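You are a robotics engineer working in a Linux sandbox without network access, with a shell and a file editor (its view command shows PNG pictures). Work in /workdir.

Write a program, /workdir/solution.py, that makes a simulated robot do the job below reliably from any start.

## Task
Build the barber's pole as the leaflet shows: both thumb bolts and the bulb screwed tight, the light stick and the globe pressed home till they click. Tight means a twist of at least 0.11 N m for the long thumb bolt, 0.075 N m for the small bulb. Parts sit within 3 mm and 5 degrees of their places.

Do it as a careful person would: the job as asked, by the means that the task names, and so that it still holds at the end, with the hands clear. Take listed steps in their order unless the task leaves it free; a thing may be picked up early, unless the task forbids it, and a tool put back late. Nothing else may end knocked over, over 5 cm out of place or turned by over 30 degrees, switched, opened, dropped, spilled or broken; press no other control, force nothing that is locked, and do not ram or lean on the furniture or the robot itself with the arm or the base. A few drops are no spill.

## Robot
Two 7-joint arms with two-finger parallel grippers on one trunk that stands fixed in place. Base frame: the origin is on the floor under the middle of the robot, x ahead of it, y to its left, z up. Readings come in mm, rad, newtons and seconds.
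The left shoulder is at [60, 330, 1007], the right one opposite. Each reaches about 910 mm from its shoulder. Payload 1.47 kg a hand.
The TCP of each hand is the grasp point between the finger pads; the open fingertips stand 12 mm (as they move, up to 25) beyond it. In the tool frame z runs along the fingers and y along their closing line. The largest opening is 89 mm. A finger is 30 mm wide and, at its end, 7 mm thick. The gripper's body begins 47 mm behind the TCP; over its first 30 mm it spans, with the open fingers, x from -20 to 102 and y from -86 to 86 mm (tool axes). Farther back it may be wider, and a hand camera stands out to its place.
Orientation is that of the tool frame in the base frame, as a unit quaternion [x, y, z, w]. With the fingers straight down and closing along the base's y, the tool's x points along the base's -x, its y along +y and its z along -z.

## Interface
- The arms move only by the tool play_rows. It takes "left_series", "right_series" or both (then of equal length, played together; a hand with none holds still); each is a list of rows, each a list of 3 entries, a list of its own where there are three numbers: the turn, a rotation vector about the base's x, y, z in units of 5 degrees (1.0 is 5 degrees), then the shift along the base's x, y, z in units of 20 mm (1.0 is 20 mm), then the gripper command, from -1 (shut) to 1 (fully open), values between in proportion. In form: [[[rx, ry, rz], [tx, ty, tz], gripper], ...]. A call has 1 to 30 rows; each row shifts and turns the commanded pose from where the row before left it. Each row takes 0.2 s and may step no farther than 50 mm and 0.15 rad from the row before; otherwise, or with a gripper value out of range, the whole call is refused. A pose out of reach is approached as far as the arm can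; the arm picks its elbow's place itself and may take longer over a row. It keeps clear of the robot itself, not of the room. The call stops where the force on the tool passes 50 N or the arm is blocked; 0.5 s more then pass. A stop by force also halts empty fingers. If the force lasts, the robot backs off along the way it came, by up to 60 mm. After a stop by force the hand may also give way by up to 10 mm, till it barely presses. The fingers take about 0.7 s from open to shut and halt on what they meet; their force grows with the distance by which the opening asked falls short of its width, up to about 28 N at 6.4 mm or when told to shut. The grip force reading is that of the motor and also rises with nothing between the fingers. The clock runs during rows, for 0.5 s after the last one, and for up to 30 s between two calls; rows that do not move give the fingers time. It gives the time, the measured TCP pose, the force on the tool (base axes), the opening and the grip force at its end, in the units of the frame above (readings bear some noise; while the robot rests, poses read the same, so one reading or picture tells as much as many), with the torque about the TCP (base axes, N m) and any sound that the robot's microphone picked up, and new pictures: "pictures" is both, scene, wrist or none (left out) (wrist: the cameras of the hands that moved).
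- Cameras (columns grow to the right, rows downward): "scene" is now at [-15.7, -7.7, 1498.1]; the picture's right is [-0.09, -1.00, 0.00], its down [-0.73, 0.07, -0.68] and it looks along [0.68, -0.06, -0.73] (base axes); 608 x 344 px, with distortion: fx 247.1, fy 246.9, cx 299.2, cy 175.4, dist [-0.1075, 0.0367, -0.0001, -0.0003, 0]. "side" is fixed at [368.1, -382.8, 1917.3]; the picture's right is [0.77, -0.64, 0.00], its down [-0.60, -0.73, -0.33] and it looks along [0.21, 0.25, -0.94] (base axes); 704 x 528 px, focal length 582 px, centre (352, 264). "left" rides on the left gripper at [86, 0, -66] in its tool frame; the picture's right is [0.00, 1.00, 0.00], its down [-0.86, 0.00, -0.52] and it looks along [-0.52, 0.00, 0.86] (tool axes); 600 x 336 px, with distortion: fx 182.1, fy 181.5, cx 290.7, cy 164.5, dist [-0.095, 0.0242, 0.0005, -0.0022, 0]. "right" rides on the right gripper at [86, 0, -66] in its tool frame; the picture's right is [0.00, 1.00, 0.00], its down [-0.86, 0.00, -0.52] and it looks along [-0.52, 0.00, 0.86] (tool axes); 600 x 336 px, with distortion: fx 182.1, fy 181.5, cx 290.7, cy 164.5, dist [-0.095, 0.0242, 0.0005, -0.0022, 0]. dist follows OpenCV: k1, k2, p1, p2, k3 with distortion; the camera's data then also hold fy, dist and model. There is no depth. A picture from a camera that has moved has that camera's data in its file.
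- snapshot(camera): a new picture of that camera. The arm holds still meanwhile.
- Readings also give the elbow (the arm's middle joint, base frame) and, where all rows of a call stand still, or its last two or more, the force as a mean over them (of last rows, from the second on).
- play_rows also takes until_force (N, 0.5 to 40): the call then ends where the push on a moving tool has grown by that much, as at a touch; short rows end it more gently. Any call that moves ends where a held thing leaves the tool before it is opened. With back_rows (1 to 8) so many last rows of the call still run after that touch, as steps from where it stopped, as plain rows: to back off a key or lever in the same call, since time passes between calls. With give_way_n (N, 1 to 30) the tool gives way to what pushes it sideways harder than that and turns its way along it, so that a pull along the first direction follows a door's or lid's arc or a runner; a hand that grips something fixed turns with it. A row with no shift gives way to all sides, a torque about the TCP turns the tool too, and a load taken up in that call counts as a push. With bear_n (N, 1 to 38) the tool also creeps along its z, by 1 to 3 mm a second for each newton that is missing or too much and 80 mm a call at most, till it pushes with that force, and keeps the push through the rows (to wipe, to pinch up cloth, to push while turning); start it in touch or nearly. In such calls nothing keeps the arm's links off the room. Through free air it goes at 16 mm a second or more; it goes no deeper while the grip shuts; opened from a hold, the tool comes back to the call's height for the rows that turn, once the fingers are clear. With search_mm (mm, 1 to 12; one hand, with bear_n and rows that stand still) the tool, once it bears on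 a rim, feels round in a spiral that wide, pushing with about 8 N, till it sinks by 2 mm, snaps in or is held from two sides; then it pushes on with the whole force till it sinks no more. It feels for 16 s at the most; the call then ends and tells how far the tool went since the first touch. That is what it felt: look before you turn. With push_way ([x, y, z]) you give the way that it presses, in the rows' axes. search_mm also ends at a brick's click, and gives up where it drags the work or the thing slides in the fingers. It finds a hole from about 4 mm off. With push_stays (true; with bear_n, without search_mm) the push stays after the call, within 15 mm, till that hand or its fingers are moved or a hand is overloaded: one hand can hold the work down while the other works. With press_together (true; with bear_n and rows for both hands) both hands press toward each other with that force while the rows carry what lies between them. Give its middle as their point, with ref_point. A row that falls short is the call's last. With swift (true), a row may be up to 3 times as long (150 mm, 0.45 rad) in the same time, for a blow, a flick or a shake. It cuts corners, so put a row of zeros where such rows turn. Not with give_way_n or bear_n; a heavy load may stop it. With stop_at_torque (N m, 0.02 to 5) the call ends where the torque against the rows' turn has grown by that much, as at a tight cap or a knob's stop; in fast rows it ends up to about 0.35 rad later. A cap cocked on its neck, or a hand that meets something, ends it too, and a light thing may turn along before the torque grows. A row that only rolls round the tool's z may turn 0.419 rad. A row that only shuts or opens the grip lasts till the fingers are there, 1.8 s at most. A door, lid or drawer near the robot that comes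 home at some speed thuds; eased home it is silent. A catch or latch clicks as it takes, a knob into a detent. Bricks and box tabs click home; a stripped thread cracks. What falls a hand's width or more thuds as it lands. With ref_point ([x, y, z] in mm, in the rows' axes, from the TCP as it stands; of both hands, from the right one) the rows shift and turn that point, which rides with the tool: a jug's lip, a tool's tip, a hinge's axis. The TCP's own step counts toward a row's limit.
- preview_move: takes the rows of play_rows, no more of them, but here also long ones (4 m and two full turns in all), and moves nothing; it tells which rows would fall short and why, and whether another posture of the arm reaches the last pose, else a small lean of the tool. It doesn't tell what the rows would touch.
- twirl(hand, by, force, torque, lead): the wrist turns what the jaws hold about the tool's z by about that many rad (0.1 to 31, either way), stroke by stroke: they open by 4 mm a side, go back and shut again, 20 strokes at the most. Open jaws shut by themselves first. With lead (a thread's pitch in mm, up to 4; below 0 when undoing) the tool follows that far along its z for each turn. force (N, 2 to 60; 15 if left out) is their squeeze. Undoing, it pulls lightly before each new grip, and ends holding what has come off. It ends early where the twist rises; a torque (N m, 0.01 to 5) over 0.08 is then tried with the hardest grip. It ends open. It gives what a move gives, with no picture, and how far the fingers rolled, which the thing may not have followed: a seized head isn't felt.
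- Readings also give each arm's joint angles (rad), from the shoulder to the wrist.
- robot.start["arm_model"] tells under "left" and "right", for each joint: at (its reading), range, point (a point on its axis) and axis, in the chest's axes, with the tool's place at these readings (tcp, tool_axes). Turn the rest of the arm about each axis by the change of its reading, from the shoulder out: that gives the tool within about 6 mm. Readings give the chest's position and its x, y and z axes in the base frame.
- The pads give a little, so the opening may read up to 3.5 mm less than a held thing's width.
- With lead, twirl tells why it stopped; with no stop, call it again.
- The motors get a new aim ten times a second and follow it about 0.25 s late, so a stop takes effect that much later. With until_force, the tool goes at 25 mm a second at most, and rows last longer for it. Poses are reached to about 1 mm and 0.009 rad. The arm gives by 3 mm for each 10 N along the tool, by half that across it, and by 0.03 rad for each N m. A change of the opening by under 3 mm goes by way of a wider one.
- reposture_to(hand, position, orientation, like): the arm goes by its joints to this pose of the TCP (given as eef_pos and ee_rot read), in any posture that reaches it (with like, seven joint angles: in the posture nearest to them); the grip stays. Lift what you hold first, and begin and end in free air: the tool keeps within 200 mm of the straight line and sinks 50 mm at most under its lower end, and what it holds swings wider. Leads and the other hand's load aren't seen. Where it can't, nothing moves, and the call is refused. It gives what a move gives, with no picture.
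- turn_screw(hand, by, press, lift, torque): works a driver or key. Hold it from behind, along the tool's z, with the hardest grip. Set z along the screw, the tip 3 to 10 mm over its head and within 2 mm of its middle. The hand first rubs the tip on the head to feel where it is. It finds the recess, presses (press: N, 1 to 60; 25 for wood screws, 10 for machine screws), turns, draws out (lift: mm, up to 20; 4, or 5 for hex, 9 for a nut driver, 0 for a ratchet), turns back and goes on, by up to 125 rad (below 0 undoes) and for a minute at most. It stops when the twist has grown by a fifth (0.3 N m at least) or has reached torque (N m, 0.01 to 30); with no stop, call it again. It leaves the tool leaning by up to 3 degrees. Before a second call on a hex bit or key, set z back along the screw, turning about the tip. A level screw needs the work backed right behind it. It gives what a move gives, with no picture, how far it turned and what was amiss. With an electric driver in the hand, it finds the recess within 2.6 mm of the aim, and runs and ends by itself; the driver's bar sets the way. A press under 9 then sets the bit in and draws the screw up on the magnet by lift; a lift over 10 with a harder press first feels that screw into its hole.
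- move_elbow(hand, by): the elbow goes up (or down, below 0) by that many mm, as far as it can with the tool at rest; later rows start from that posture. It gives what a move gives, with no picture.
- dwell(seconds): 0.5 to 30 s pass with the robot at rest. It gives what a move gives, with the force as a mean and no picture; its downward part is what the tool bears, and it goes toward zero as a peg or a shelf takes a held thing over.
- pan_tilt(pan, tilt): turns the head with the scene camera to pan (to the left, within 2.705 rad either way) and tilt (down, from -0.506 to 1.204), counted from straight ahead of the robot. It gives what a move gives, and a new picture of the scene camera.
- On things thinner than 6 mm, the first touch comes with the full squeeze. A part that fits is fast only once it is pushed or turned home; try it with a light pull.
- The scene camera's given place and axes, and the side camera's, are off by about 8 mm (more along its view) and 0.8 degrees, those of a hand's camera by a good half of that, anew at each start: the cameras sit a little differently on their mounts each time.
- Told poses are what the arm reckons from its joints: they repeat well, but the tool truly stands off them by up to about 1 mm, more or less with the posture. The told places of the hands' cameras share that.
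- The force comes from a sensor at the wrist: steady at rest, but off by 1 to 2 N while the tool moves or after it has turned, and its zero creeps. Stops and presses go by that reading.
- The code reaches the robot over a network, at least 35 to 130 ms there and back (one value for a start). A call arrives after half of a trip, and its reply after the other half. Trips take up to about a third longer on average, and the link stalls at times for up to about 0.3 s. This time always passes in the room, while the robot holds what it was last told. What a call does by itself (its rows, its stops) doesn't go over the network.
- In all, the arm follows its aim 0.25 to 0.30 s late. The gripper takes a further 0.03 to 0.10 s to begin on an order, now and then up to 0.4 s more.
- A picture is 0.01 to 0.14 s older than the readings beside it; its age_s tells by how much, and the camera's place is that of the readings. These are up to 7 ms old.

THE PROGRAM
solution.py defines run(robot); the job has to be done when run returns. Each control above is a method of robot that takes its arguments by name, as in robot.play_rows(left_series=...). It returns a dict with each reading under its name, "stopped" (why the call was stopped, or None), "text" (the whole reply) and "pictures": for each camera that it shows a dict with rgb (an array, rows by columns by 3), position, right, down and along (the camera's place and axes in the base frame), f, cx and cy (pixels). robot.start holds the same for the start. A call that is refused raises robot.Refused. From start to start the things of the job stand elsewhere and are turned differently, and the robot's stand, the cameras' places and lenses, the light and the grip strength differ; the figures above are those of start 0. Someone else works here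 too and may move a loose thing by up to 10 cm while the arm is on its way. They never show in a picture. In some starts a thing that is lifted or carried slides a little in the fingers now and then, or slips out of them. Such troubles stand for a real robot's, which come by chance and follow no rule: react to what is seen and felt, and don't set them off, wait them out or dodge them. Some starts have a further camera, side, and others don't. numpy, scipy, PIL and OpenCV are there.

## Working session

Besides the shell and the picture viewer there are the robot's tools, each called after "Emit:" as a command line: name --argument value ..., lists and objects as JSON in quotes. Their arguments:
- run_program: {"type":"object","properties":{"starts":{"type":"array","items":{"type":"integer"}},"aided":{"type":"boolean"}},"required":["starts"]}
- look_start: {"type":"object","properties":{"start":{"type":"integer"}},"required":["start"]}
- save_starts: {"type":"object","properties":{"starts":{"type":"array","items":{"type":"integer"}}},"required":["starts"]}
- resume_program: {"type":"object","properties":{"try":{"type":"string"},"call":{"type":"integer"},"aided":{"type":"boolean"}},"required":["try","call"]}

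Start 0 reads:
t: 0.0
left_eef_pos: [383.9, 76.0, 1055.9]
left_ee_rot: [0.0, 1.0, 0.0, 0.0]
left_force: [0.0, 0.0, 0.0]
left_torque: [0.0, 0.0, 0.0]
left_finger_gap: 89.0
left_finger_force: 0.1
left_joint angles: [0.695, -0.23, -0.026, 2.026, -0.007, 1.344, -2.471]
left_elbow: [48.9, 341.1, 1304.2]
right_eef_pos: [287.4, -659.6, 1024.4]
right_ee_rot: [0.0, 1.0, 0.0, -0.001]
right_force: [0.0, 0.0, 0.0]
right_torque: [0.0, 0.0, 0.0]
right_finger_gap: 89.0
right_finger_force: 0.1
right_joint angles: [-1.78, -0.356, 0.705, 2.14, 0.236, 1.286, 1.967]
right_elbow: [106.9, -273.9, 1295.9]
chest position: [0.0, -0.0, 1007.1]
chest axes: [[1.0, 0.0, 0.0], [0.0, 1.0, 0.0], [0.0, 0.0, 1.0]]
head pan, tilt: [-0.089, 0.826]
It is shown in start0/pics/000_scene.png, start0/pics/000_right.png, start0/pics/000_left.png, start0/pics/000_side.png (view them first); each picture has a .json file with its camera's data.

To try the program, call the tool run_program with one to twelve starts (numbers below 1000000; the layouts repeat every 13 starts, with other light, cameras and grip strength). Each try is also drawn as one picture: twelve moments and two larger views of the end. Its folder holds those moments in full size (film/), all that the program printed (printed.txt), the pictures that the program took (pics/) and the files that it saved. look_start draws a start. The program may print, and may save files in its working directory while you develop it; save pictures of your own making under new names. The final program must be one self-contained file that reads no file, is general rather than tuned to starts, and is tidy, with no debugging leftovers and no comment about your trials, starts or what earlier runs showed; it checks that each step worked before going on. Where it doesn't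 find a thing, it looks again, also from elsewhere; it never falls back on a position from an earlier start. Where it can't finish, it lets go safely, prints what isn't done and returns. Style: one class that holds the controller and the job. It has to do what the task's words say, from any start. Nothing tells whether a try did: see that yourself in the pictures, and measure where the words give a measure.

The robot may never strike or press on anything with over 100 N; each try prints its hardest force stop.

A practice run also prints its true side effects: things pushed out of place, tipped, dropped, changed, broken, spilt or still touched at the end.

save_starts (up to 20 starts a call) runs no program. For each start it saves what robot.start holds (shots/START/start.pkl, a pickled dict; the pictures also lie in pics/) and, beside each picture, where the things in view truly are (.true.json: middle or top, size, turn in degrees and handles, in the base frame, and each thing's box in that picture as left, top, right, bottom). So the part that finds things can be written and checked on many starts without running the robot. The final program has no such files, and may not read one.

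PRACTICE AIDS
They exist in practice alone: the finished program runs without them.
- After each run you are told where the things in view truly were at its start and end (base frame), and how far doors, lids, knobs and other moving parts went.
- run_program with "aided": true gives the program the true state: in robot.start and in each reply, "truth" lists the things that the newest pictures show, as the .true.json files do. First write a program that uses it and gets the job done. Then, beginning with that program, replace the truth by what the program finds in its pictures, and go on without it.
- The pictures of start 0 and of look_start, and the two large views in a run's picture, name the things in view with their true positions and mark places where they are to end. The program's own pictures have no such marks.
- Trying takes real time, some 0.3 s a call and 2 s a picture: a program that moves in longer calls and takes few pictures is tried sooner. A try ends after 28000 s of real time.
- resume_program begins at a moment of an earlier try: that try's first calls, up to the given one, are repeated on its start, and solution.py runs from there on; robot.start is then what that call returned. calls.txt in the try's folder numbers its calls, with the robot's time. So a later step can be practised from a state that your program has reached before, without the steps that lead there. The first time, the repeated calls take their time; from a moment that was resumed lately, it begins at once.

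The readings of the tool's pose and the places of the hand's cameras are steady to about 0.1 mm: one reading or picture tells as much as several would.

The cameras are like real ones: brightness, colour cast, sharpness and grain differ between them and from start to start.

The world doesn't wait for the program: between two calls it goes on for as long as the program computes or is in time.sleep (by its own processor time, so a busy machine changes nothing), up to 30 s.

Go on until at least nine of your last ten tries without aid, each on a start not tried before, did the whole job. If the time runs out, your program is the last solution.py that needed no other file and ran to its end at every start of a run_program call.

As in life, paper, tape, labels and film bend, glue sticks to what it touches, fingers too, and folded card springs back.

```bash
cd /workdir; ls -laR . | head -50; for f in start0/pics/*.json; do echo $f; cat $f; echo; done; nproc; free -g; python3 -V
```

```text
.:
total 16
drwxr-xr-x  4 agent agent 4096 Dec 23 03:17 .
drwxr-xr-x 22 root  root  4096 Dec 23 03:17 ..
drwxr-xr-x  2 agent agent 4096 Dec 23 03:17 pics
drwxr-xr-x  3 agent agent 4096 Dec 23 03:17 start0

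./pics:
total 8
drwxr-xr-x 2 agent agent 4096 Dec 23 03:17 .
drwxr-xr-x 4 agent agent 4096 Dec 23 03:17 ..

./start0:
total 12
drwxr-xr-x 3 agent agent 4096 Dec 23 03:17 .
drwxr-xr-x 4 agent agent 4096 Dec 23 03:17 ..
drwxr-xr-x 2 agent agent 4096 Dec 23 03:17 pics

./start0/pics:
total 1404
drwxr-xr-x 2 agent agent   4096 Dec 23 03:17 .
drwxr-xr-x 3 agent agent   4096 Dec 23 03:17 ..
-rw-r--r-- 1 agent agent    270 Jan  1  1970 000_left.json
-rw-r--r-- 1 agent agent 297553 Jan  1  1970 000_left.png
-rw-r--r-- 1 agent agent    270 Jan  1  1970 000_right.json
-rw-r--r-- 1 agent agent 279030 Jan  1  1970 000_right.png
-rw-r--r-- 1 agent agent    273 Jan  1  1970 000_scene.json
-rw-r--r-- 1 agent agent 304440 Jan  1  1970 000_scene.png
-rw-r--r-- 1 agent agent    196 Jan  1  1970 000_side.json
-rw-r--r-- 1 agent agent 521260 Jan  1  1970 000_side.png
start0/pics/000_left.json
{"position": [297.5, 76.3, 1122.2], "right": [-0.0011, 1.0, 0.0003], "down": [0.8561, 0.0008, 0.5169], "along": [0.5169, 0.0009, -0.8561], "f": 182.1, "cx": 290.7, "cy": 164.5, "fy": 181.5, "dist": [-0.095, 0.0242, 0.0005, -0.0022, 0], "model": "radial", "age_s": 0.044}
start0/pics/000_right.json
{"position": [202.7, -659.2, 1090.3], "right": [-0.0012, 1.0, 0.0015], "down": [0.857, 0.0002, 0.5153], "along": [0.5153, 0.0019, -0.857], "f": 182.1, "cx": 290.7, "cy": 164.5, "fy": 181.5, "dist": [-0.095, 0.0242, 0.0005, -0.0022, 0], "model": "radial", "age_s": 0.022}
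start0/pics/000_scene.json
{"position": [-15.7, -7.7, 1498.1], "right": [-0.0889, -0.996, 0.0], "down": [-0.7315, 0.0653, -0.6787], "along": [0.676, -0.0604, -0.7344], "f": 247.1, "cx": 299.2, "cy": 175.4, "fy": 246.9, "dist": [-0.1075, 0.0367, -0.0001, -0.0003, 0], "model": "radial", "age_s": 0.02}
start0/pics/000_side.json
{"position": [368.1, -382.8, 1917.3], "right": [0.768, -0.6404, 0.0], "down": [-0.6049, -0.7254, -0.3286], "along": [0.2104, 0.2524, -0.9445], "f": 582.3, "cx": 352.0, "cy": 264.0, "age_s": 0.047}
2
               total        used        free      shared  buff/cache   available
Mem:               3           0           3           0           0           3
Swap:              0           0           0
Python 3.13.15
```

View /workdir/start0/pics/000_scene.png

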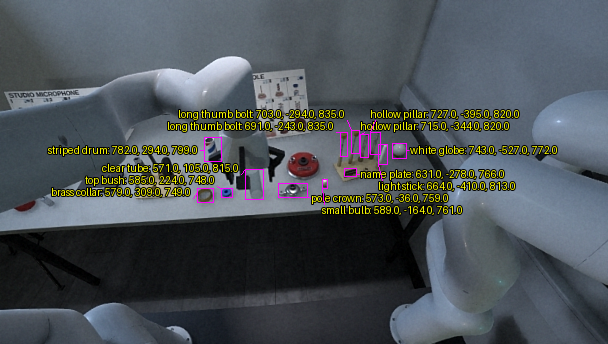

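View /workdir/start0/pics/000_side.png

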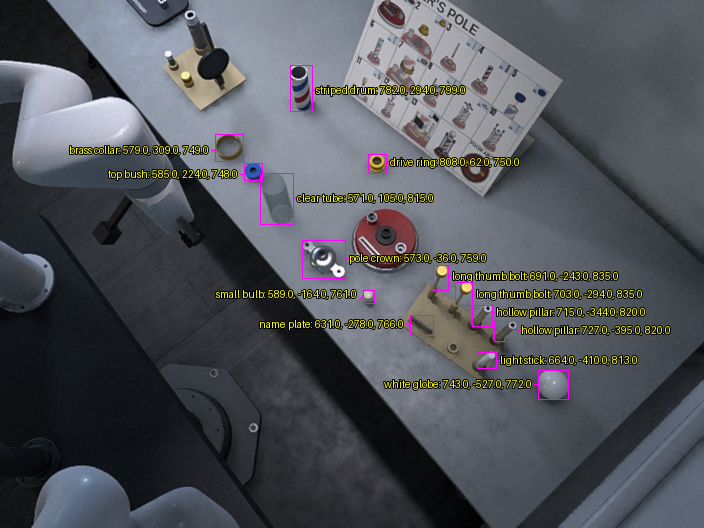

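View /workdir/start0/pics/000_left.png

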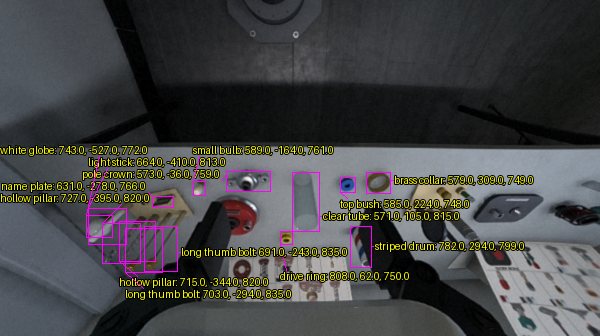

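View /workdir/start0/pics/000_right.png

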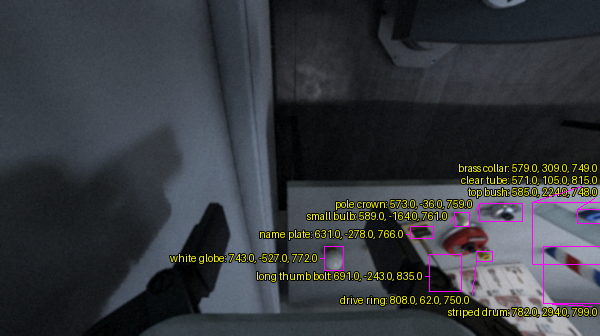

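Emit:
save_starts --starts '[0,1,2,3,4,5,6,7,8,9,10,11,12]'

```text
shots/0: start.pkl, pics/000_scene.true.json, pics/000_right.true.json, pics/000_left.true.json, pics/000_side.true.json
shots/1: start.pkl, pics/000_scene.true.json, pics/000_right.true.json, pics/000_left.true.json, pics/000_side.true.json
shots/2: start.pkl, pics/000_scene.true.json, pics/000_right.true.json, pics/000_left.true.json, pics/000_side.true.json
shots/3: start.pkl, pics/000_scene.true.json, pics/000_right.true.json, pics/000_left.true.json, pics/000_side.true.json
shots/4: start.pkl, pics/000_scene.true.json, pics/000_right.true.json, pics/000_left.true.json, pics/000_side.true.json
shots/5: start.pkl, pics/000_scene.true.json, pics/000_right.true.json, pics/000_left.true.json, pics/000_side.true.json
shots/6: start.pkl, pics/000_scene.true.json, pics/000_right.true.json, pics/000_left.true.json, pics/000_side.true.json
shots/7: start.pkl, pics/000_scene.true.json, pics/000_right.true.json, pics/000_left.true.json, pics/000_side.true.json
shots/8: start.pkl, pics/000_scene.true.json, pics/000_right.true.json, pics/000_left.true.json, pics/000_side.true.json
shots/9: start.pkl, pics/000_scene.true.json, pics/000_right.true.json, pics/000_left.true.json, pics/000_side.true.json
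shots/10: start.pkl, pics/000_scene.true.json, pics/000_right.true.json, pics/000_left.true.json, pics/000_side.true.json
shots/11: start.pkl, pics/000_scene.true.json, pics/000_right.true.json, pics/000_left.true.json, pics/000_side.true.json
shots/12: start.pkl, pics/000_scene.true.json, pics/000_right.true.json, pics/000_left.true.json, pics/000_side.true.json
```

```bash
cd /workdir; ls shots/0 shots/0/pics; cat shots/0/pics/000_side.true.json; echo; cat shots/0/pics/000_scene.true.json; python3 -c "
import pickle
d=pickle.load(open('shots/0/start.pkl','rb'))
for k,v in d.items():
    if k=='pictures':
        for c,p in v.items(): print(c,{a:(b if a!='rgb' else b.shape) for a,b in p.items()})
    else: print(k,v)
"; pip list 2>/dev/null; which gcc g++ cc
```

```text
shots/0:
pics
start.pkl

shots/0/pics:
000_left.json
000_left.png
000_left.true.json
000_right.json
000_right.png
000_right.true.json
000_scene.json
000_scene.png
000_scene.true.json
000_side.json
000_side.png
000_side.true.json
{"time_s": 0.0, "things": [{"name": "drive ring", "centre": [808.0, 62.0, 750.0], "size": [39.0, 39.0, 20.0], "yaw": -63.0, "tilt": 0, "foot_top_z": [740.0, 760.0], "box": [368, 154, 386, 173]}, {"name": "striped drum", "centre": [782.0, 294.0, 799.0], "size": [38.0, 38.0, 118.0], "yaw": 36.0, "tilt": 0, "foot_top_z": [740.0, 858.0], "box": [290, 65, 312, 111]}, {"name": "top bush", "centre": [585.0, 224.0, 748.0], "size": [38.0, 38.0, 16.0], "yaw": 89.0, "tilt": 0, "foot_top_z": [740.0, 756.0], "box": [244, 163, 262, 180]}, {"name": "clear tube", "centre": [571.0, 105.0, 815.0], "size": [50.0, 50.0, 150.0], "yaw": 90.0, "tilt": 0, "foot_top_z": [740.0, 889.0], "box": [260, 173, 293, 224]}, {"name": "brass collar", "centre": [579.0, 309.0, 749.0], "size": [59.0, 59.0, 18.0], "yaw":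 114.0, "tilt": 0, "foot_top_z": [740.0, 758.0], "box": [215, 134, 243, 161]}, {"name": "hollow pillar", "centre": [715.0, -344.0, 820.0], "size": [14.0, 14.0, 142.0], "yaw": -77.0, "tilt": 0, "foot_top_z": [749.0, 891.0], "box": [472, 305, 492, 326]}, {"name": "hollow pillar", "centre": [727.0, -395.0, 820.0], "size": [14.0, 14.0, 142.0], "yaw": -77.0, "tilt": 0, "foot_top_z": [749.0, 891.0], "box": [494, 321, 517, 341]}, {"name": "pole crown", "centre": [573.0, -36.0, 759.0], "size": [114.0, 58.0, 38.0], "yaw": -82.0, "tilt": 0, "foot_top_z": [740.0, 778.0], "box": [302, 240, 345, 278]}, {"name": "name plate", "centre": [631.0, -278.0, 766.0], "size": [50.0, 4.0, 34.0], "yaw": -77.0, "tilt": 0, "foot_top_z": [749.0, 783.0], "box": [410, 315, 433, 335]}, {"name": "light stick", "centre": [664.0, -410.0, 813.0], "size": [14.0, 14.0, 128.0], "yaw": -77.0, "tilt": 0, "foot_top_z": [749.0, 877.0], "box": [477, 352, 496, 368]}, {"name": "long thumb bolt", "centre": [691.0, -243.0, 835.0], "size": [20.0, 20.0, 173.0], "yaw": -77.0, "tilt": 0, "foot_top_z": [749.0, 922.0], "box": [433, 265, 448, 290]}, {"name": "long thumb bolt", "centre": [703.0, -294.0, 835.0], "size": [20.0, 20.0, 173.0], "yaw": -77.0, "tilt": 0, "foot_top_z": [749.0, 922.0], "box": [455, 282, 472, 305]}, {"name": "small bulb", "centre": [589.0, -164.0, 761.0], "size": [22.0, 22.0, 43.0], "yaw": -116.0, "tilt": 0, "foot_top_z": [740.0, 783.0], "box": [363, 290, 374, 303]}, {"name": "white globe", "centre": [743.0, -527.0, 772.0], "size": [56.0, 56.0, 65.0], "yaw": 67.0, "tilt": 0, "foot_top_z": [740.0, 805.0], "box": [538, 370, 568, 399]}]}
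{"time_s": 0.0, "things": [{"name": "drive ring", "centre": [808.0, 62.0, 750.0], "size": [39.0, 39.0, 20.0], "yaw": -63.0, "tilt": 0, "foot_top_z": [740.0, 760.0]}, {"name": "striped drum", "centre": [782.0, 294.0, 799.0], "size": [38.0, 38.0, 118.0], "yaw": 36.0, "tilt": 0, "foot_top_z": [740.0, 858.0], "box": [204, 137, 221, 161]}, {"name": "top bush", "centre": [585.0, 224.0, 748.0], "size": [38.0, 38.0, 16.0], "yaw": 89.0, "tilt": 0, "foot_top_z": [740.0, 756.0], "box": [221, 188, 232, 197]}, {"name": "clear tube", "centre": [571.0, 105.0, 815.0], "size": [50.0, 50.0, 150.0], "yaw": 90.0, "tilt": 0, "foot_top_z": [740.0, 889.0], "box": [245, 169, 263, 199]}, {"name": "brass collar", "centre": [579.0, 309.0, 749.0], "size": [59.0, 59.0, 18.0], "yaw": 114.0, "tilt": 0, "foot_top_z": [740.0, 758.0], "box": [197, 188, 213, 202]}, {"name": "hollow pillar", "centre": [715.0, -344.0, 820.0], "size": [14.0, 14.0, 142.0], "yaw": -77.0, "tilt": 0, "foot_top_z": [749.0, 891.0], "box": [360, 134, 368, 157]}, {"name": "hollow pillar", "centre": [727.0, -395.0, 820.0], "size": [14.0, 14.0, 142.0], "yaw": -77.0, "tilt": 0, "foot_top_z": [749.0, 891.0], "box": [370, 132, 380, 154]}, {"name": "pole crown", "centre": [573.0, -36.0, 759.0], "size": [114.0, 58.0, 38.0], "yaw": -82.0, "tilt": 0, "foot_top_z": [740.0, 778.0], "box": [278, 183, 307, 197]}, {"name": "name plate", "centre": [631.0, -278.0, 766.0], "size": [50.0, 4.0, 34.0], "yaw": -77.0, "tilt": 0, "foot_top_z": [749.0, 783.0], "box": [344, 168, 356, 176]}, {"name": "light stick", "centre": [664.0, -410.0, 813.0], "size": [14.0, 14.0, 128.0], "yaw": -77.0, "tilt": 0, "foot_top_z": [749.0, 877.0], "box": [378, 144, 387, 164]}, {"name": "long thumb bolt", "centre": [691.0, -243.0, 835.0], "size": [20.0, 20.0, 173.0], "yaw": -77.0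, "tilt": 0, "foot_top_z": [749.0, 922.0], "box": [340, 132, 347, 156]}, {"name": "long thumb bolt", "centre": [703.0, -294.0, 835.0], "size": [20.0, 20.0, 173.0], "yaw": -77.0, "tilt": 0, "foot_top_z": [749.0, 922.0], "box": [351, 130, 359, 153]}, {"name": "small bulb", "centre": [589.0, -164.0, 761.0], "size": [22.0, 22.0, 43.0], "yaw": -116.0, "tilt": 0, "foot_top_z": [740.0, 783.0], "box": [322, 179, 327, 188]}, {"name": "white globe", "centre": [743.0, -527.0, 772.0], "size": [56.0, 56.0, 65.0], "yaw": 67.0, "tilt": 0, "foot_top_z": [740.0, 805.0], "box": [392, 143, 406, 158]}]}stopped None
text t: 0.0
left_eef_pos: [383.9, 76.0, 1055.9]
left_ee_rot: [0.0, 1.0, 0.0, 0.0]
left_force: [0.0, 0.0, 0.0]
left_torque: [0.0, 0.0, 0.0]
left_finger_gap: 89.0
left_finger_force: 0.1
left_joint angles: [0.695, -0.23, -0.026, 2.026, -0.007, 1.344, -2.471]
left_elbow: [48.9, 341.1, 1304.2]
right_eef_pos: [287.4, -659.6, 1024.4]
right_ee_rot: [0.0, 1.0, 0.0, -0.001]
right_force: [0.0, 0.0, 0.0]
right_torque: [0.0, 0.0, 0.0]
right_finger_gap: 89.0
right_finger_force: 0.1
right_joint angles: [-1.78, -0.356, 0.705, 2.14, 0.236, 1.286, 1.967]
right_elbow: [106.9, -273.9, 1295.9]
chest position: [0.0, -0.0, 1007.1]
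chest axes: [[1.0, 0.0, 0.0], [0.0, 1.0, 0.0], [0.0, 0.0, 1.0]]
head pan, tilt: [-0.089, 0.826]
t 0.0
left_eef_pos [383.9, 76.0, 1055.9]
left_ee_rot [0.0, 1.0, 0.0, 0.0]
left_force [0.0, 0.0, 0.0]
left_torque [0.0, 0.0, 0.0]
left_finger_gap 89.0
left_finger_force 0.1
left_joint angles [0.695, -0.23, -0.026, 2.026, -0.007, 1.344, -2.471]
left_elbow [48.9, 341.1, 1304.2]
right_eef_pos [287.4, -659.6, 1024.4]
right_ee_rot [0.0, 1.0, 0.0, -0.001]
right_force [0.0, 0.0, 0.0]
right_torque [0.0, 0.0, 0.0]
right_finger_gap 89.0
right_finger_force 0.1
right_joint angles [-1.78, -0.356, 0.705, 2.14, 0.236, 1.286, 1.967]
right_elbow [106.9, -273.9, 1295.9]
chest position [0.0, -0.0, 1007.1]
chest axes [[1.0, 0.0, 0.0], [0.0, 1.0, 0.0], [0.0, 0.0, 1.0]]
head pan, tilt [-0.089, 0.826]
scene {'position': array([ -15.7,   -7.7, 1498.1]), 'right': array([-0.0889, -0.996 ,  0.    ]), 'down': array([-0.7315,  0.0653, -0.6787]), 'along': array([ 0.676 , -0.0604, -0.7344]), 'f': 247.1, 'cx': 299.2, 'cy': 175.4, 'fy': 246.9, 'dist': array([-1.075e-01,  3.670e-02, -1.000e-04, -3.000e-04,  0.000e+00]), 'model': 'radial', 'age_s': 0.02, 'rgb': (344, 608, 3)}
right {'position': array([ 202.7, -659.2, 1090.3]), 'right': array([-0.0012,  1.    ,  0.0015]), 'down': array([8.570e-01, 2.000e-04, 5.153e-01]), 'along': array([ 0.5153,  0.0019, -0.857 ]), 'f': 182.1, 'cx': 290.7, 'cy': 164.5, 'fy': 181.5, 'dist': array([-0.095 ,  0.0242,  0.0005, -0.0022,  0.    ]), 'model': 'radial', 'age_s': 0.022, 'rgb': (336, 600, 3)}
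left {'position': array([ 297.5,   76.3, 1122.2]), 'right': array([-1.1e-03,  1.0e+00,  3.0e-04]), 'down': array([8.561e-01, 8.000e-04, 5.169e-01]), 'along': array([ 0.5169,  0.0009, -0.8561]), 'f': 182.1, 'cx': 290.7, 'cy': 164.5, 'fy': 181.5, 'dist': array([-0.095 ,  0.0242,  0.0005, -0.0022,  0.    ]), 'model': 'radial', 'age_s': 0.044, 'rgb': (336, 600, 3)}
side {'position': array([ 368.1, -382.8, 1917.3]), 'right': array([ 0.768 , -0.6404,  0.    ]), 'down': array([-0.6049, -0.7254, -0.3286]), 'along': array([ 0.2104,  0.2524, -0.9445]), 'f': 582.3, 'cx': 352.0, 'cy': 264.0, 'age_s': 0.047, 'rgb': (528, 704, 3)}
arm_model {'left': {'at': [0.69464, -0.22969, -0.0267, 2.02703, -0.00611, 1.34408, -2.47208], 'range': [[-3.05433, 3.05433], [-2.02458, 2.05949], [-3.05433, 3.05433], [-0.05236, 3.15905], [-3.05433, 3.05433], [-1.65806, 3.10669], [-3.05433, 3.05433]], 'point': [[60.0, 330.0, 0.0], [60.0, 330.0, 0.0], [8.8, 372.7, 285.3], [48.9, 341.1, 297.3], [324.5, 123.4, 295.8], [324.5, 123.4, 295.8], [384.0, 76.2, 198.8]], 'axis': [[0.0, 0.0, -1.0], [0.6401, 0.7683, 0.0], [0.1749, -0.1457, -0.9737], [0.6198, 0.7847, -0.0061], [-0.7638, 0.605, 0.2248], [0.6209, 0.7839, -0.0001], [0.0002, 0.0001, 1.0]], 'slides': [False, False, False, False, False, False, False], 'tcp': [384.0, 76.2, 49.0], 'tool_axes': [[-1.0, 0.0004, 0.0002], [0.0004, 1.0, -0.0001], [-0.0002, -0.0001, -1.0]]}, 'right': {'at': [-1.78041, -0.35517, 0.70581, 2.14012, 0.23597, 1.28561, 1.96768], 'range': [[-3.05433, 3.05433], [-2.02458, 2.05949], [-3.05433, 3.05433], [-0.05236, 3.15905], [-3.05433, 3.05433], [-1.65806, 3.10669], [-3.05433, 3.05433]], 'point': [[60.0, -330.0, 0.0], [60.0, -330.0, 0.0], [81.2, -230.3, 274.7], [106.7, -274.0, 288.6], [258.6, -589.7, 264.1], [258.6, -589.7, 264.1], [287.8, -659.8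, 167.0]], 'axis': [[0.0, 0.0, 1.0], [0.9781, -0.208, 0.0], [0.0724, 0.3402, 0.9376], [0.871, 0.4365, -0.2256], [0.3703, -0.8849, -0.2825], [0.9223, 0.3864, -0.0013], [-0.0017, 0.0006, -1.0]], 'slides': [False, False, False, False, False, False, False], 'tcp': [287.5, -659.7, 17.2], 'tool_axes': [[-1.0, 0.0002, 0.0017], [0.0002, 1.0, 0.0006], [-0.0017, 0.0006, -1.0]]}}which: no gcc in (/usr/local/sbin:/usr/local/bin:/usr/sbin:/usr/bin:/sbin:/bin)
which: no g++ in (/usr/local/sbin:/usr/local/bin:/usr/sbin:/usr/bin:/sbin:/bin)
which: no cc in (/usr/local/sbin:/usr/local/bin:/usr/sbin:/usr/bin:/sbin:/bin)
```

```bash
cd /workdir; python3 -c "
import numpy, scipy, cv2, PIL
print(numpy.__version__, scipy.__version__, cv2.__version__, PIL.__version__)
import pkgutil
print([m.name for m in pkgutil.iter_modules() if 'site-packages' in str(m.module_finder)])
"
python3 -c "
import pickle, json, glob
for s in range(13):
    d=pickle.load(open(f'shots/{s}/start.pkl','rb'))
    print(s, list(d['pictures']), d['left_eef_pos'], d['right_eef_pos'], d['chest position'], d['head pan, tilt'])
    T={}
    for f in glob.glob(f'shots/{s}/pics/*.true.json'):
        for t in json.load(open(f))['things']:
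            T[(t['name'],tuple(t['centre']))]=t
    for k in sorted(T): print('   ',k,T[k]['size'],T[k]['yaw'],T[k]['foot_top_z'])
" | head -150
```

```text
2.3.5 1.16.1 4.12.0 12.3.0
['OpenGL', 'PIL', 'absl', 'etils', 'fsspec', 'glfw', 'importlib_resources', 'mujoco', 'numpy', 'scipy', 'typing_extensions', 'zipp']
0 ['scene', 'right', 'left', 'side'] [383.9, 76.0, 1055.9] [287.4, -659.6, 1024.4] [0.0, -0.0, 1007.1] [-0.089, 0.826]
    ('brass collar', (579.0, 309.0, 749.0)) [59.0, 59.0, 18.0] 114.0 [740.0, 758.0]
    ('clear tube', (571.0, 105.0, 815.0)) [50.0, 50.0, 150.0] 90.0 [740.0, 889.0]
    ('drive ring', (808.0, 62.0, 750.0)) [39.0, 39.0, 20.0] -63.0 [740.0, 760.0]
    ('hollow pillar', (715.0, -344.0, 820.0)) [14.0, 14.0, 142.0] -77.0 [749.0, 891.0]
    ('hollow pillar', (727.0, -395.0, 820.0)) [14.0, 14.0, 142.0] -77.0 [749.0, 891.0]
    ('light stick', (664.0, -410.0, 813.0)) [14.0, 14.0, 128.0] -77.0 [749.0, 877.0]
    ('long thumb bolt', (691.0, -243.0, 835.0)) [20.0, 20.0, 173.0] -77.0 [749.0, 922.0]
    ('long thumb bolt', (703.0, -294.0, 835.0)) [20.0, 20.0, 173.0] -77.0 [749.0, 922.0]
    ('name plate', (631.0, -278.0, 766.0)) [50.0, 4.0, 34.0] -77.0 [749.0, 783.0]
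    ('pole crown', (573.0, -36.0, 759.0)) [114.0, 58.0, 38.0] -82.0 [740.0, 778.0]
    ('small bulb', (589.0, -164.0, 761.0)) [22.0, 22.0, 43.0] -116.0 [740.0, 783.0]
    ('striped drum', (782.0, 294.0, 799.0)) [38.0, 38.0, 118.0] 36.0 [740.0, 858.0]
    ('top bush', (585.0, 224.0, 748.0)) [38.0, 38.0, 16.0] 89.0 [740.0, 756.0]
    ('white globe', (743.0, -527.0, 772.0)) [56.0, 56.0, 65.0] 67.0 [740.0, 805.0]
1 ['scene', 'right', 'left', 'side'] [451.5, 102.4, 1025.3] [394.8, -242.8, 1098.5] [-0.1, 0.1, 1006.8] [-0.033, 0.808]
    ('brass collar', (557.0, 202.0, 749.0)) [59.0, 59.0, 18.0] 122.0 [740.0, 758.0]
    ('clear tube', (740.0, 280.0, 815.0)) [50.0, 50.0, 150.0] 66.0 [740.0, 889.0]
    ('drive ring', (660.0, 352.0, 750.0)) [39.0, 39.0, 20.0] 75.0 [740.0, 760.0]
    ('hollow pillar', (706.0, -442.0, 820.0)) [14.0, 14.0, 142.0] -106.0 [749.0, 891.0]
    ('hollow pillar', (721.0, -392.0, 820.0)) [14.0, 14.0, 142.0] -106.0 [749.0, 891.0]
    ('light stick', (645.0, -424.0, 813.0)) [14.0, 14.0, 128.0] -106.0 [749.0, 877.0]
    ('long thumb bolt', (735.0, -342.0, 835.0)) [20.0, 20.0, 173.0] -106.0 [749.0, 922.0]
    ('long thumb bolt', (750.0, -293.0, 835.0)) [20.0, 20.0, 173.0] -106.0 [749.0, 922.0]
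    ('name plate', (681.0, -293.0, 766.0)) [50.0, 4.0, 34.0] -106.0 [749.0, 783.0]
    ('pole base', (700.0, -40.0, 769.0)) [144.0, 144.0, 58.0] -90.0 [740.0, 798.0]
    ('pole crown', (693.0, 168.0, 759.0)) [114.0, 58.0, 38.0] 161.0 [740.0, 778.0]
    ('pomade tin', (132.0, -550.0, 1119.0)) [61.0, 61.0, 20.0] 180.0 [1109.0, 1129.0]
    ('small bulb', (620.0, -183.0, 761.0)) [22.0, 22.0, 43.0] -99.0 [740.0, 783.0]
    ('striped drum', (915.0, 311.0, 799.0)) [38.0, 38.0, 118.0] -173.0 [740.0, 858.0]
    ('top bush', (579.0, 66.0, 748.0)) [38.0, 38.0, 16.0] 120.0 [740.0, 756.0]
    ('white globe', (750.0, -179.0, 772.0)) [56.0, 56.0, 65.0] -9.0 [740.0, 805.0]
2 ['scene', 'right', 'left', 'side'] [375.6, 111.4, 1072.4] [433.1, -248.6, 1096.2] [-0.1, 0.2, 1006.9] [0.108, 0.826]
    ('brass collar', (542.0, 233.0, 749.0)) [59.0, 59.0, 18.0] -74.0 [740.0, 758.0]
    ('clear tube', (698.0, 407.0, 815.0)) [50.0, 50.0, 150.0] 150.0 [740.0, 889.0]
    ('drive ring', (608.0, 335.0, 750.0)) [39.0, 39.0, 20.0] 22.0 [740.0, 760.0]
    ('hollow pillar', (710.0, -362.0, 820.0)) [14.0, 14.0, 142.0] -95.0 [749.0, 891.0]
    ('hollow pillar', (715.0, -310.0, 820.0)) [14.0, 14.0, 142.0] -95.0 [749.0, 891.0]
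    ('light stick', (646.0, -356.0, 813.0)) [14.0, 14.0, 128.0] -95.0 [749.0, 877.0]
    ('long thumb bolt', (720.0, -258.0, 835.0)) [20.0, 20.0, 173.0] -95.0 [749.0, 922.0]
    ('long thumb bolt', (725.0, -207.0, 835.0)) [20.0, 20.0, 173.0] -95.0 [749.0, 922.0]
    ('name plate', (657.0, -220.0, 766.0)) [50.0, 4.0, 34.0] -95.0 [749.0, 783.0]
    ('pole crown', (705.0, 158.0, 759.0)) [114.0, 58.0, 38.0] -157.0 [740.0, 778.0]
    ('pole parts stand', (684.0, -281.0, 774.0)) [196.0, 106.0, 69.0] -95.0 [740.0, 809.0]
    ('small bulb', (847.0, -191.0, 761.0)) [22.0, 22.0, 43.0] -31.0 [740.0, 783.0]
    ('striped drum', (700.0, 301.0, 799.0)) [38.0, 38.0, 118.0] -157.0 [740.0, 858.0]
    ('top bush', (547.0, 141.0, 748.0)) [38.0, 38.0, 16.0] 40.0 [740.0, 756.0]
    ('white globe', (561.0, -149.0, 772.0)) [56.0, 56.0, 65.0] 134.0 [740.0, 805.0]
3 ['scene', 'right', 'left', 'side'] [384.4, 76.2, 1097.6] [437.2, -299.1, 988.8] [0.0, -0.1, 1007.1] [0.024, 0.82]
    ('brass collar', (674.0, 323.0, 749.0)) [59.0, 59.0, 18.0] -176.0 [740.0, 758.0]
    ('clear tube', (591.0, 168.0, 815.0)) [50.0, 50.0, 150.0] 82.0 [740.0, 889.0]
    ('drive ring', (573.0, 279.0, 750.0)) [39.0, 39.0, 20.0] -13.0 [740.0, 760.0]
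    ('hollow pillar', (734.0, -343.0, 820.0)) [14.0, 14.0, 142.0] -90.0 [749.0, 891.0]
    ('hollow pillar', (734.0, -291.0, 820.0)) [14.0, 14.0, 142.0] -90.0 [749.0, 891.0]
    ('light stick', (670.0, -343.0, 813.0)) [14.0, 14.0, 128.0] -90.0 [749.0, 877.0]
    ('long thumb bolt', (734.0, -239.0, 835.0)) [20.0, 20.0, 173.0] -90.0 [749.0, 922.0]
    ('long thumb bolt', (734.0, -187.0, 835.0)) [20.0, 20.0, 173.0] -90.0 [749.0, 922.0]
    ('name plate', (668.0, -207.0, 766.0)) [50.0, 4.0, 34.0] -90.0 [749.0, 783.0]
    ('pole crown', (712.0, 172.0, 759.0)) [114.0, 58.0, 38.0] -25.0 [740.0, 778.0]
    ('pole parts stand', (701.0, -265.0, 774.0)) [196.0, 106.0, 69.0] -90.0 [740.0, 809.0]
    ('pomade tin', (132.0, -500.0, 1119.0)) [61.0, 61.0, 20.0] -180.0 [1109.0, 1129.0]
    ('small bulb', (867.0, -238.0, 761.0)) [22.0, 22.0, 43.0] -153.0 [740.0, 783.0]
    ('striped drum', (569.0, -5.0, 799.0)) [38.0, 38.0, 118.0] 164.0 [740.0, 858.0]
    ('top bush', (749.0, 462.0, 748.0)) [38.0, 38.0, 16.0] -92.0 [740.0, 756.0]
    ('white globe', (567.0, -163.0, 772.0)) [56.0, 56.0, 65.0] 97.0 [740.0, 805.0]
4 ['scene', 'right', 'left', 'side'] [387.2, -57.1, 1097.9] [383.8, -533.2, 1097.9] [0.0, 0.0, 1007.0] [-0.565, 0.855]
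    ('brass collar', (728.0, -48.0, 749.0)) [59.0, 59.0, 18.0] -68.0 [740.0, 758.0]
    ('clear tube', (636.0, -227.0, 815.0)) [50.0, 50.0, 150.0] -133.0 [740.0, 889.0]
    ('drive ring', (781.0, -158.0, 750.0)) [39.0, 39.0, 20.0] -112.0 [740.0, 760.0]
    ('hollow pillar', (251.0, -615.0, 820.0)) [14.0, 14.0, 142.0] -131.0 [749.0, 891.0]
    ('hollow pillar', (285.0, -576.0, 820.0)) [14.0, 14.0, 142.0] -131.0 [749.0, 891.0]
    ('light stick', (202.0, -573.0, 813.0)) [14.0, 14.0, 128.0] -131.0 [749.0, 877.0]
    ('long thumb bolt', (318.0, -536.0, 835.0)) [20.0, 20.0, 173.0] -131.0 [749.0, 922.0]
    ('long thumb bolt', (352.0, -497.0, 835.0)) [20.0, 20.0, 173.0] -131.0 [749.0, 922.0]
    ('name plate', (289.0, -469.0, 766.0)) [50.0, 4.0, 34.0] -131.0 [749.0, 783.0]
    ('pole base', (537.0, -453.0, 769.0)) [144.0, 144.0, 58.0] -135.0 [740.0, 798.0]
    ('pole crown', (727.0, -370.0, 759.0)) [114.0, 58.0, 38.0] -12.0 [740.0, 778.0]
    ('pole parts stand', (277.0, -534.0, 774.0)) [196.0, 106.0, 69.0] -131.0 [740.0, 809.0]
    ('small bulb', (402.0, -719.0, 761.0)) [22.0, 22.0, 43.0] -117.0 [740.0, 783.0]
    ('striped drum', (822.0, -266.0, 799.0)) [38.0, 38.0, 118.0] 97.0 [740.0, 858.0]
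    ('top bush', (732.0, -223.0, 748.0)) [38.0, 38.0, 16.0] 77.0 [740.0, 756.0]
    ('white globe', (499.0, -309.0, 772.0)) [56.0, 56.0, 65.0] -90.0 [740.0, 805.0]
5 ['scene', 'right', 'left', 'side'] [431.1, 168.4, 1014.7] [253.2, -551.4, 1057.8] [0.0, -0.0, 1006.9] [0.049, 0.812]
    ('brass collar', (632.0, 332.0, 749.0)) [59.0, 59.0, 18.0] 94.0 [740.0, 758.0]
    ('clear tube', (807.0, 436.0, 815.0)) [50.0, 50.0, 150.0] 110.0 [740.0, 889.0]
    ('drive ring', (649.0, -129.0, 750.0)) [39.0, 39.0, 20.0] -35.0 [740.0, 760.0]
    ('hollow pillar', (739.0, -300.0, 820.0)) [14.0, 14.0, 142.0] -80.0 [749.0, 891.0]
    ('hollow pillar', (749.0, -351.0, 820.0)) [14.0, 14.0, 142.0] -80.0 [749.0, 891.0]
    ('light stick', (686.0, -363.0, 813.0)) [14.0, 14.0, 128.0] -80.0 [749.0, 877.0]
    ('long thumb bolt', (721.0, -198.0, 835.0)) [20.0, 20.0, 173.0] -80.0 [749.0, 922.0]
    ('long thumb bolt', (730.0, -249.0, 835.0)) [20.0, 20.0, 173.0] -80.0 [749.0, 922.0]
    ('name plate', (660.0, -229.0, 766.0)) [50.0, 4.0, 34.0] -80.0 [749.0, 783.0]
    ('pole base', (700.0, 10.0, 769.0)) [144.0, 144.0, 58.0] -90.0 [740.0, 798.0]
    ('pole crown', (670.0, 188.0, 759.0)) [114.0, 58.0, 38.0] 147.0 [740.0, 778.0]
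    ('small bulb', (559.0, -34.0, 761.0)) [22.0, 22.0, 43.0] -8.0 [740.0, 783.0]
    ('striped drum', (538.0, 166.0, 799.0)) [38.0, 38.0, 118.0] -66.0 [740.0, 858.0]
    ('top bush', (554.0, 321.0, 748.0)) [38.0, 38.0, 16.0] -30.0 [740.0, 756.0]
    ('white globe', (862.0, -90.0, 772.0)) [56.0, 56.0, 65.0] 129.0 [740.0, 805.0]
6 ['scene', 'right', 'left', 'side'] [439.8, 143.9, 1060.1] [314.2, -639.1, 1072.7] [-0.1, 0.0, 1006.9] [0.019, 0.738]
    ('brass collar', (700.0, 178.0, 749.0)) [59.0, 59.0, 18.0] 108.0 [740.0, 758.0]
    ('clear tube', (561.0, 271.0, 815.0)) [50.0, 50.0, 150.0] 28.0 [740.0, 889.0]
    ('drive ring', (774.0, 307.0, 750.0)) [39.0, 39.0, 20.0] 105.0 [740.0, 760.0]
    ('hollow pillar', (647.0, -449.0, 820.0)) [14.0, 14.0, 142.0] -90.0 [749.0, 891.0]
    ('hollow pillar', (648.0, -397.0, 820.0)) [14.0, 14.0, 142.0] -90.0 [749.0, 891.0]
    ('light stick', (583.0, -449.0, 813.0)) [14.0, 14.0, 128.0] -90.0 [749.0, 877.0]
    ('long thumb bolt', (648.0, -345.0, 835.0)) [20.0, 20.0, 173.0] -90.0 [749.0, 922.0]
    ('long thumb bolt', (648.0, -293.0, 835.0)) [20.0, 20.0, 173.0] -90.0 [749.0, 922.0]
    ('name plate', (582.0, -313.0, 766.0)) [50.0, 4.0, 34.0] -90.0 [749.0, 783.0]
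    ('pole crown', (548.0, -129.0, 759.0)) [114.0, 58.0, 38.0] 169.0 [740.0, 778.0]
    ('pop screen', (660.0, 446.0, 824.0)) [17.0, 80.0, 106.0] -90.0 [771.0, 877.0]
    ('small bulb', (843.0, -141.0, 761.0)) [22.0, 22.0, 43.0] 27.0 [740.0, 783.0]
    ('striped drum', (701.0, 81.0, 799.0)) [38.0, 38.0, 118.0] 168.0 [740.0, 858.0]
    ('top bush', (575.0, 63.0, 748.0)) [38.0, 38.0, 16.0] 32.0 [740.0, 756.0]
    ('white globe', (791.0, -342.0, 772.0)) [56.0, 56.0, 65.0] 35.0 [740.0, 805.0]
7 ['scene', 'right', 'left', 'side'] [450.7, 105.6, 1036.1] [372.4, -275.0, 1088.3] [0.1, 0.2, 1007.0] [0.009, 0.819]
    ('brass collar', (643.0, 264.0, 749.0)) [59.0, 59.0, 18.0] 6.0 [740.0, 758.0]
    ('clear tube', (590.0, 110.0, 815.0)) [50.0, 50.0, 150.0] 81.0 [740.0, 889.0]
    ('drive ring', (712.0, 343.0, 750.0)) [39.0, 39.0, 20.0] -139.0 [740.0, 760.0]
    ('hollow pillar', (713.0, -331.0, 820.0)) [14.0, 14.0, 142.0] -87.0 [749.0, 891.0]
    ('hollow pillar', (715.0, -383.0, 820.0)) [14.0, 14.0, 142.0] -87.0 [749.0, 891.0]
    ('light stick', (651.0, -386.0, 813.0)) [14.0, 14.0, 128.0] -87.0 [749.0, 877.0]
    ('long thumb bolt', (708.0, -227.0, 835.0)) [20.0, 20.0, 173.0] -87.0 [749.0, 922.0]
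    ('long thumb bolt', (710.0, -279.0, 835.0)) [20.0, 20.0, 173.0] -87.0 [749.0, 922.0]
    ('name plate', (643.0, -250.0, 766.0)) [50.0, 4.0, 34.0] -87.0 [749.0, 783.0]
    ('pole base', (700.0, -40.0, 769.0)) [144.0, 144.0, 58.0] -90.0 [740.0, 798.0]
    ('pole crown', (750.0, 111.0, 759.0)) [114.0, 58.0, 38.0] 21.0 [740.0, 778.0]
    ('small bulb', (556.0, -191.0, 761.0)) [22.0, 22.0, 43.0] 93.0 [740.0, 783.0]
    ('striped drum', (550.0, 287.0, 799.0)) [38.0, 38.0, 118.0] 178.0 [740.0, 858.0]
    ('top bush', (850.0, 250.0, 748.0)) [38.0, 38.0, 16.0] 152.0 [740.0, 756.0]
    ('white globe', (873.0, -317.0, 772.0)) [56.0, 56.0, 65.0] 46.0 [740.0, 805.0]
8 ['scene', 'right', 'left', 'side'] [390.4, 33.3, 1050.3] [385.4, -307.4, 1086.4] [-0.1, -0.0, 1007.0] [0.033, 0.812]
    ('brass collar', (621.0, 223.0, 749.0)) [59.0, 59.0, 18.0] -20.0 [740.0, 758.0]
    ('clear tube', (789.0, 328.0, 815.0)) [50.0, 50.0, 150.0] 11.0 [740.0, 889.0]
    ('drive ring', (579.0, -52.0, 750.0)) [39.0, 39.0, 20.0] 124.0 [740.0, 760.0]
    ('hollow pillar', (690.0, -368.0, 820.0)) [14.0, 14.0, 142.0] -90.0 [749.0, 891.0]
    ('hollow pillar', (691.0, -316.0, 820.0)) [14.0, 14.0, 142.0] -90.0 [749.0, 891.0]
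    ('light stick', (626.0, -368.0, 813.0)) [14.0, 14.0, 128.0] -90.0 [749.0, 877.0]
    ('long thumb bolt', (691.0, -264.0, 835.0)) [20.0, 20.0, 173.0] -90.0 [749.0, 922.0]
    ('long thumb bolt', (691.0, -212.0, 835.0)) [20.0, 20.0, 173.0] -90.0 [749.0, 922.0]
    ('name plate', (625.0, -232.0, 766.0)) [50.0, 4.0, 34.0] -90.0 [749.0, 783.0]
    ('pole base', (700.0, -90.0, 769.0)) [144.0, 144.0, 58.0] -90.0 [740.0, 798.0]
    ('pole crown', (576.0, 84.0, 759.0)) [114.0, 58.0, 38.0] -85.0 [740.0, 778.0]
    ('pole parts stand', (658.0, -290.0, 774.0)) [196.0, 106.0, 69.0] -90.0 [740.0, 809.0]
    ('small bulb', (807.0, -365.0, 761.0)) [22.0, 22.0, 43.0] -154.0 [740.0, 783.0]
    ('striped drum', (671.0, 75.0, 799.0)) [38.0, 38.0, 118.0] -165.0 [740.0, 858.0]
    ('top bush', (632.0, 313.0, 748.0)) [38.0, 38.0, 16.0] 13.0 [740.0, 756.0]
    ('white globe', (548.0, -191.0, 772.0)) [56.0, 56.0, 65.0] 63.0 [740.0, 805.0]
9 ['scene', 'right', 'left', 'side'] [377.6, 103.6, 1080.0] [421.3, -190.8, 1058.8] [-0.1, 0.1, 1007.1] [0.115, 0.826]
    ('brass collar', (694.0, 442.0, 749.0)) [59.0, 59.0, 18.0] 21.0 [740.0, 758.0]
    ('clear tube', (540.0, 248.0, 815.0)) [50.0, 50.0, 150.0] -116.0 [740.0, 889.0]Exception ignored on flushing sys.stdout:
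BrokenPipeError: [Errno 32] Broken pipe
```

```bash
cd /workdir; mkdir -p v; python3 -c "
import pickle, cv2, numpy as np
ims=[]
for s in range(1,13):
    d=pickle.load(open(f'shots/{s}/start.pkl','rb'))
    ims.append(d['pictures']['side']['rgb'][:,:,::-1])
cv2.imwrite('v/a.png',np.vstack([np.hstack(ims[0:3]),np.hstack(ims[3:6])]))
cv2.imwrite('v/b.png',np.vstack([np.hstack(ims[6:9]),np.hstack(ims[9:12])]))
"
```

```text
(no output)
```

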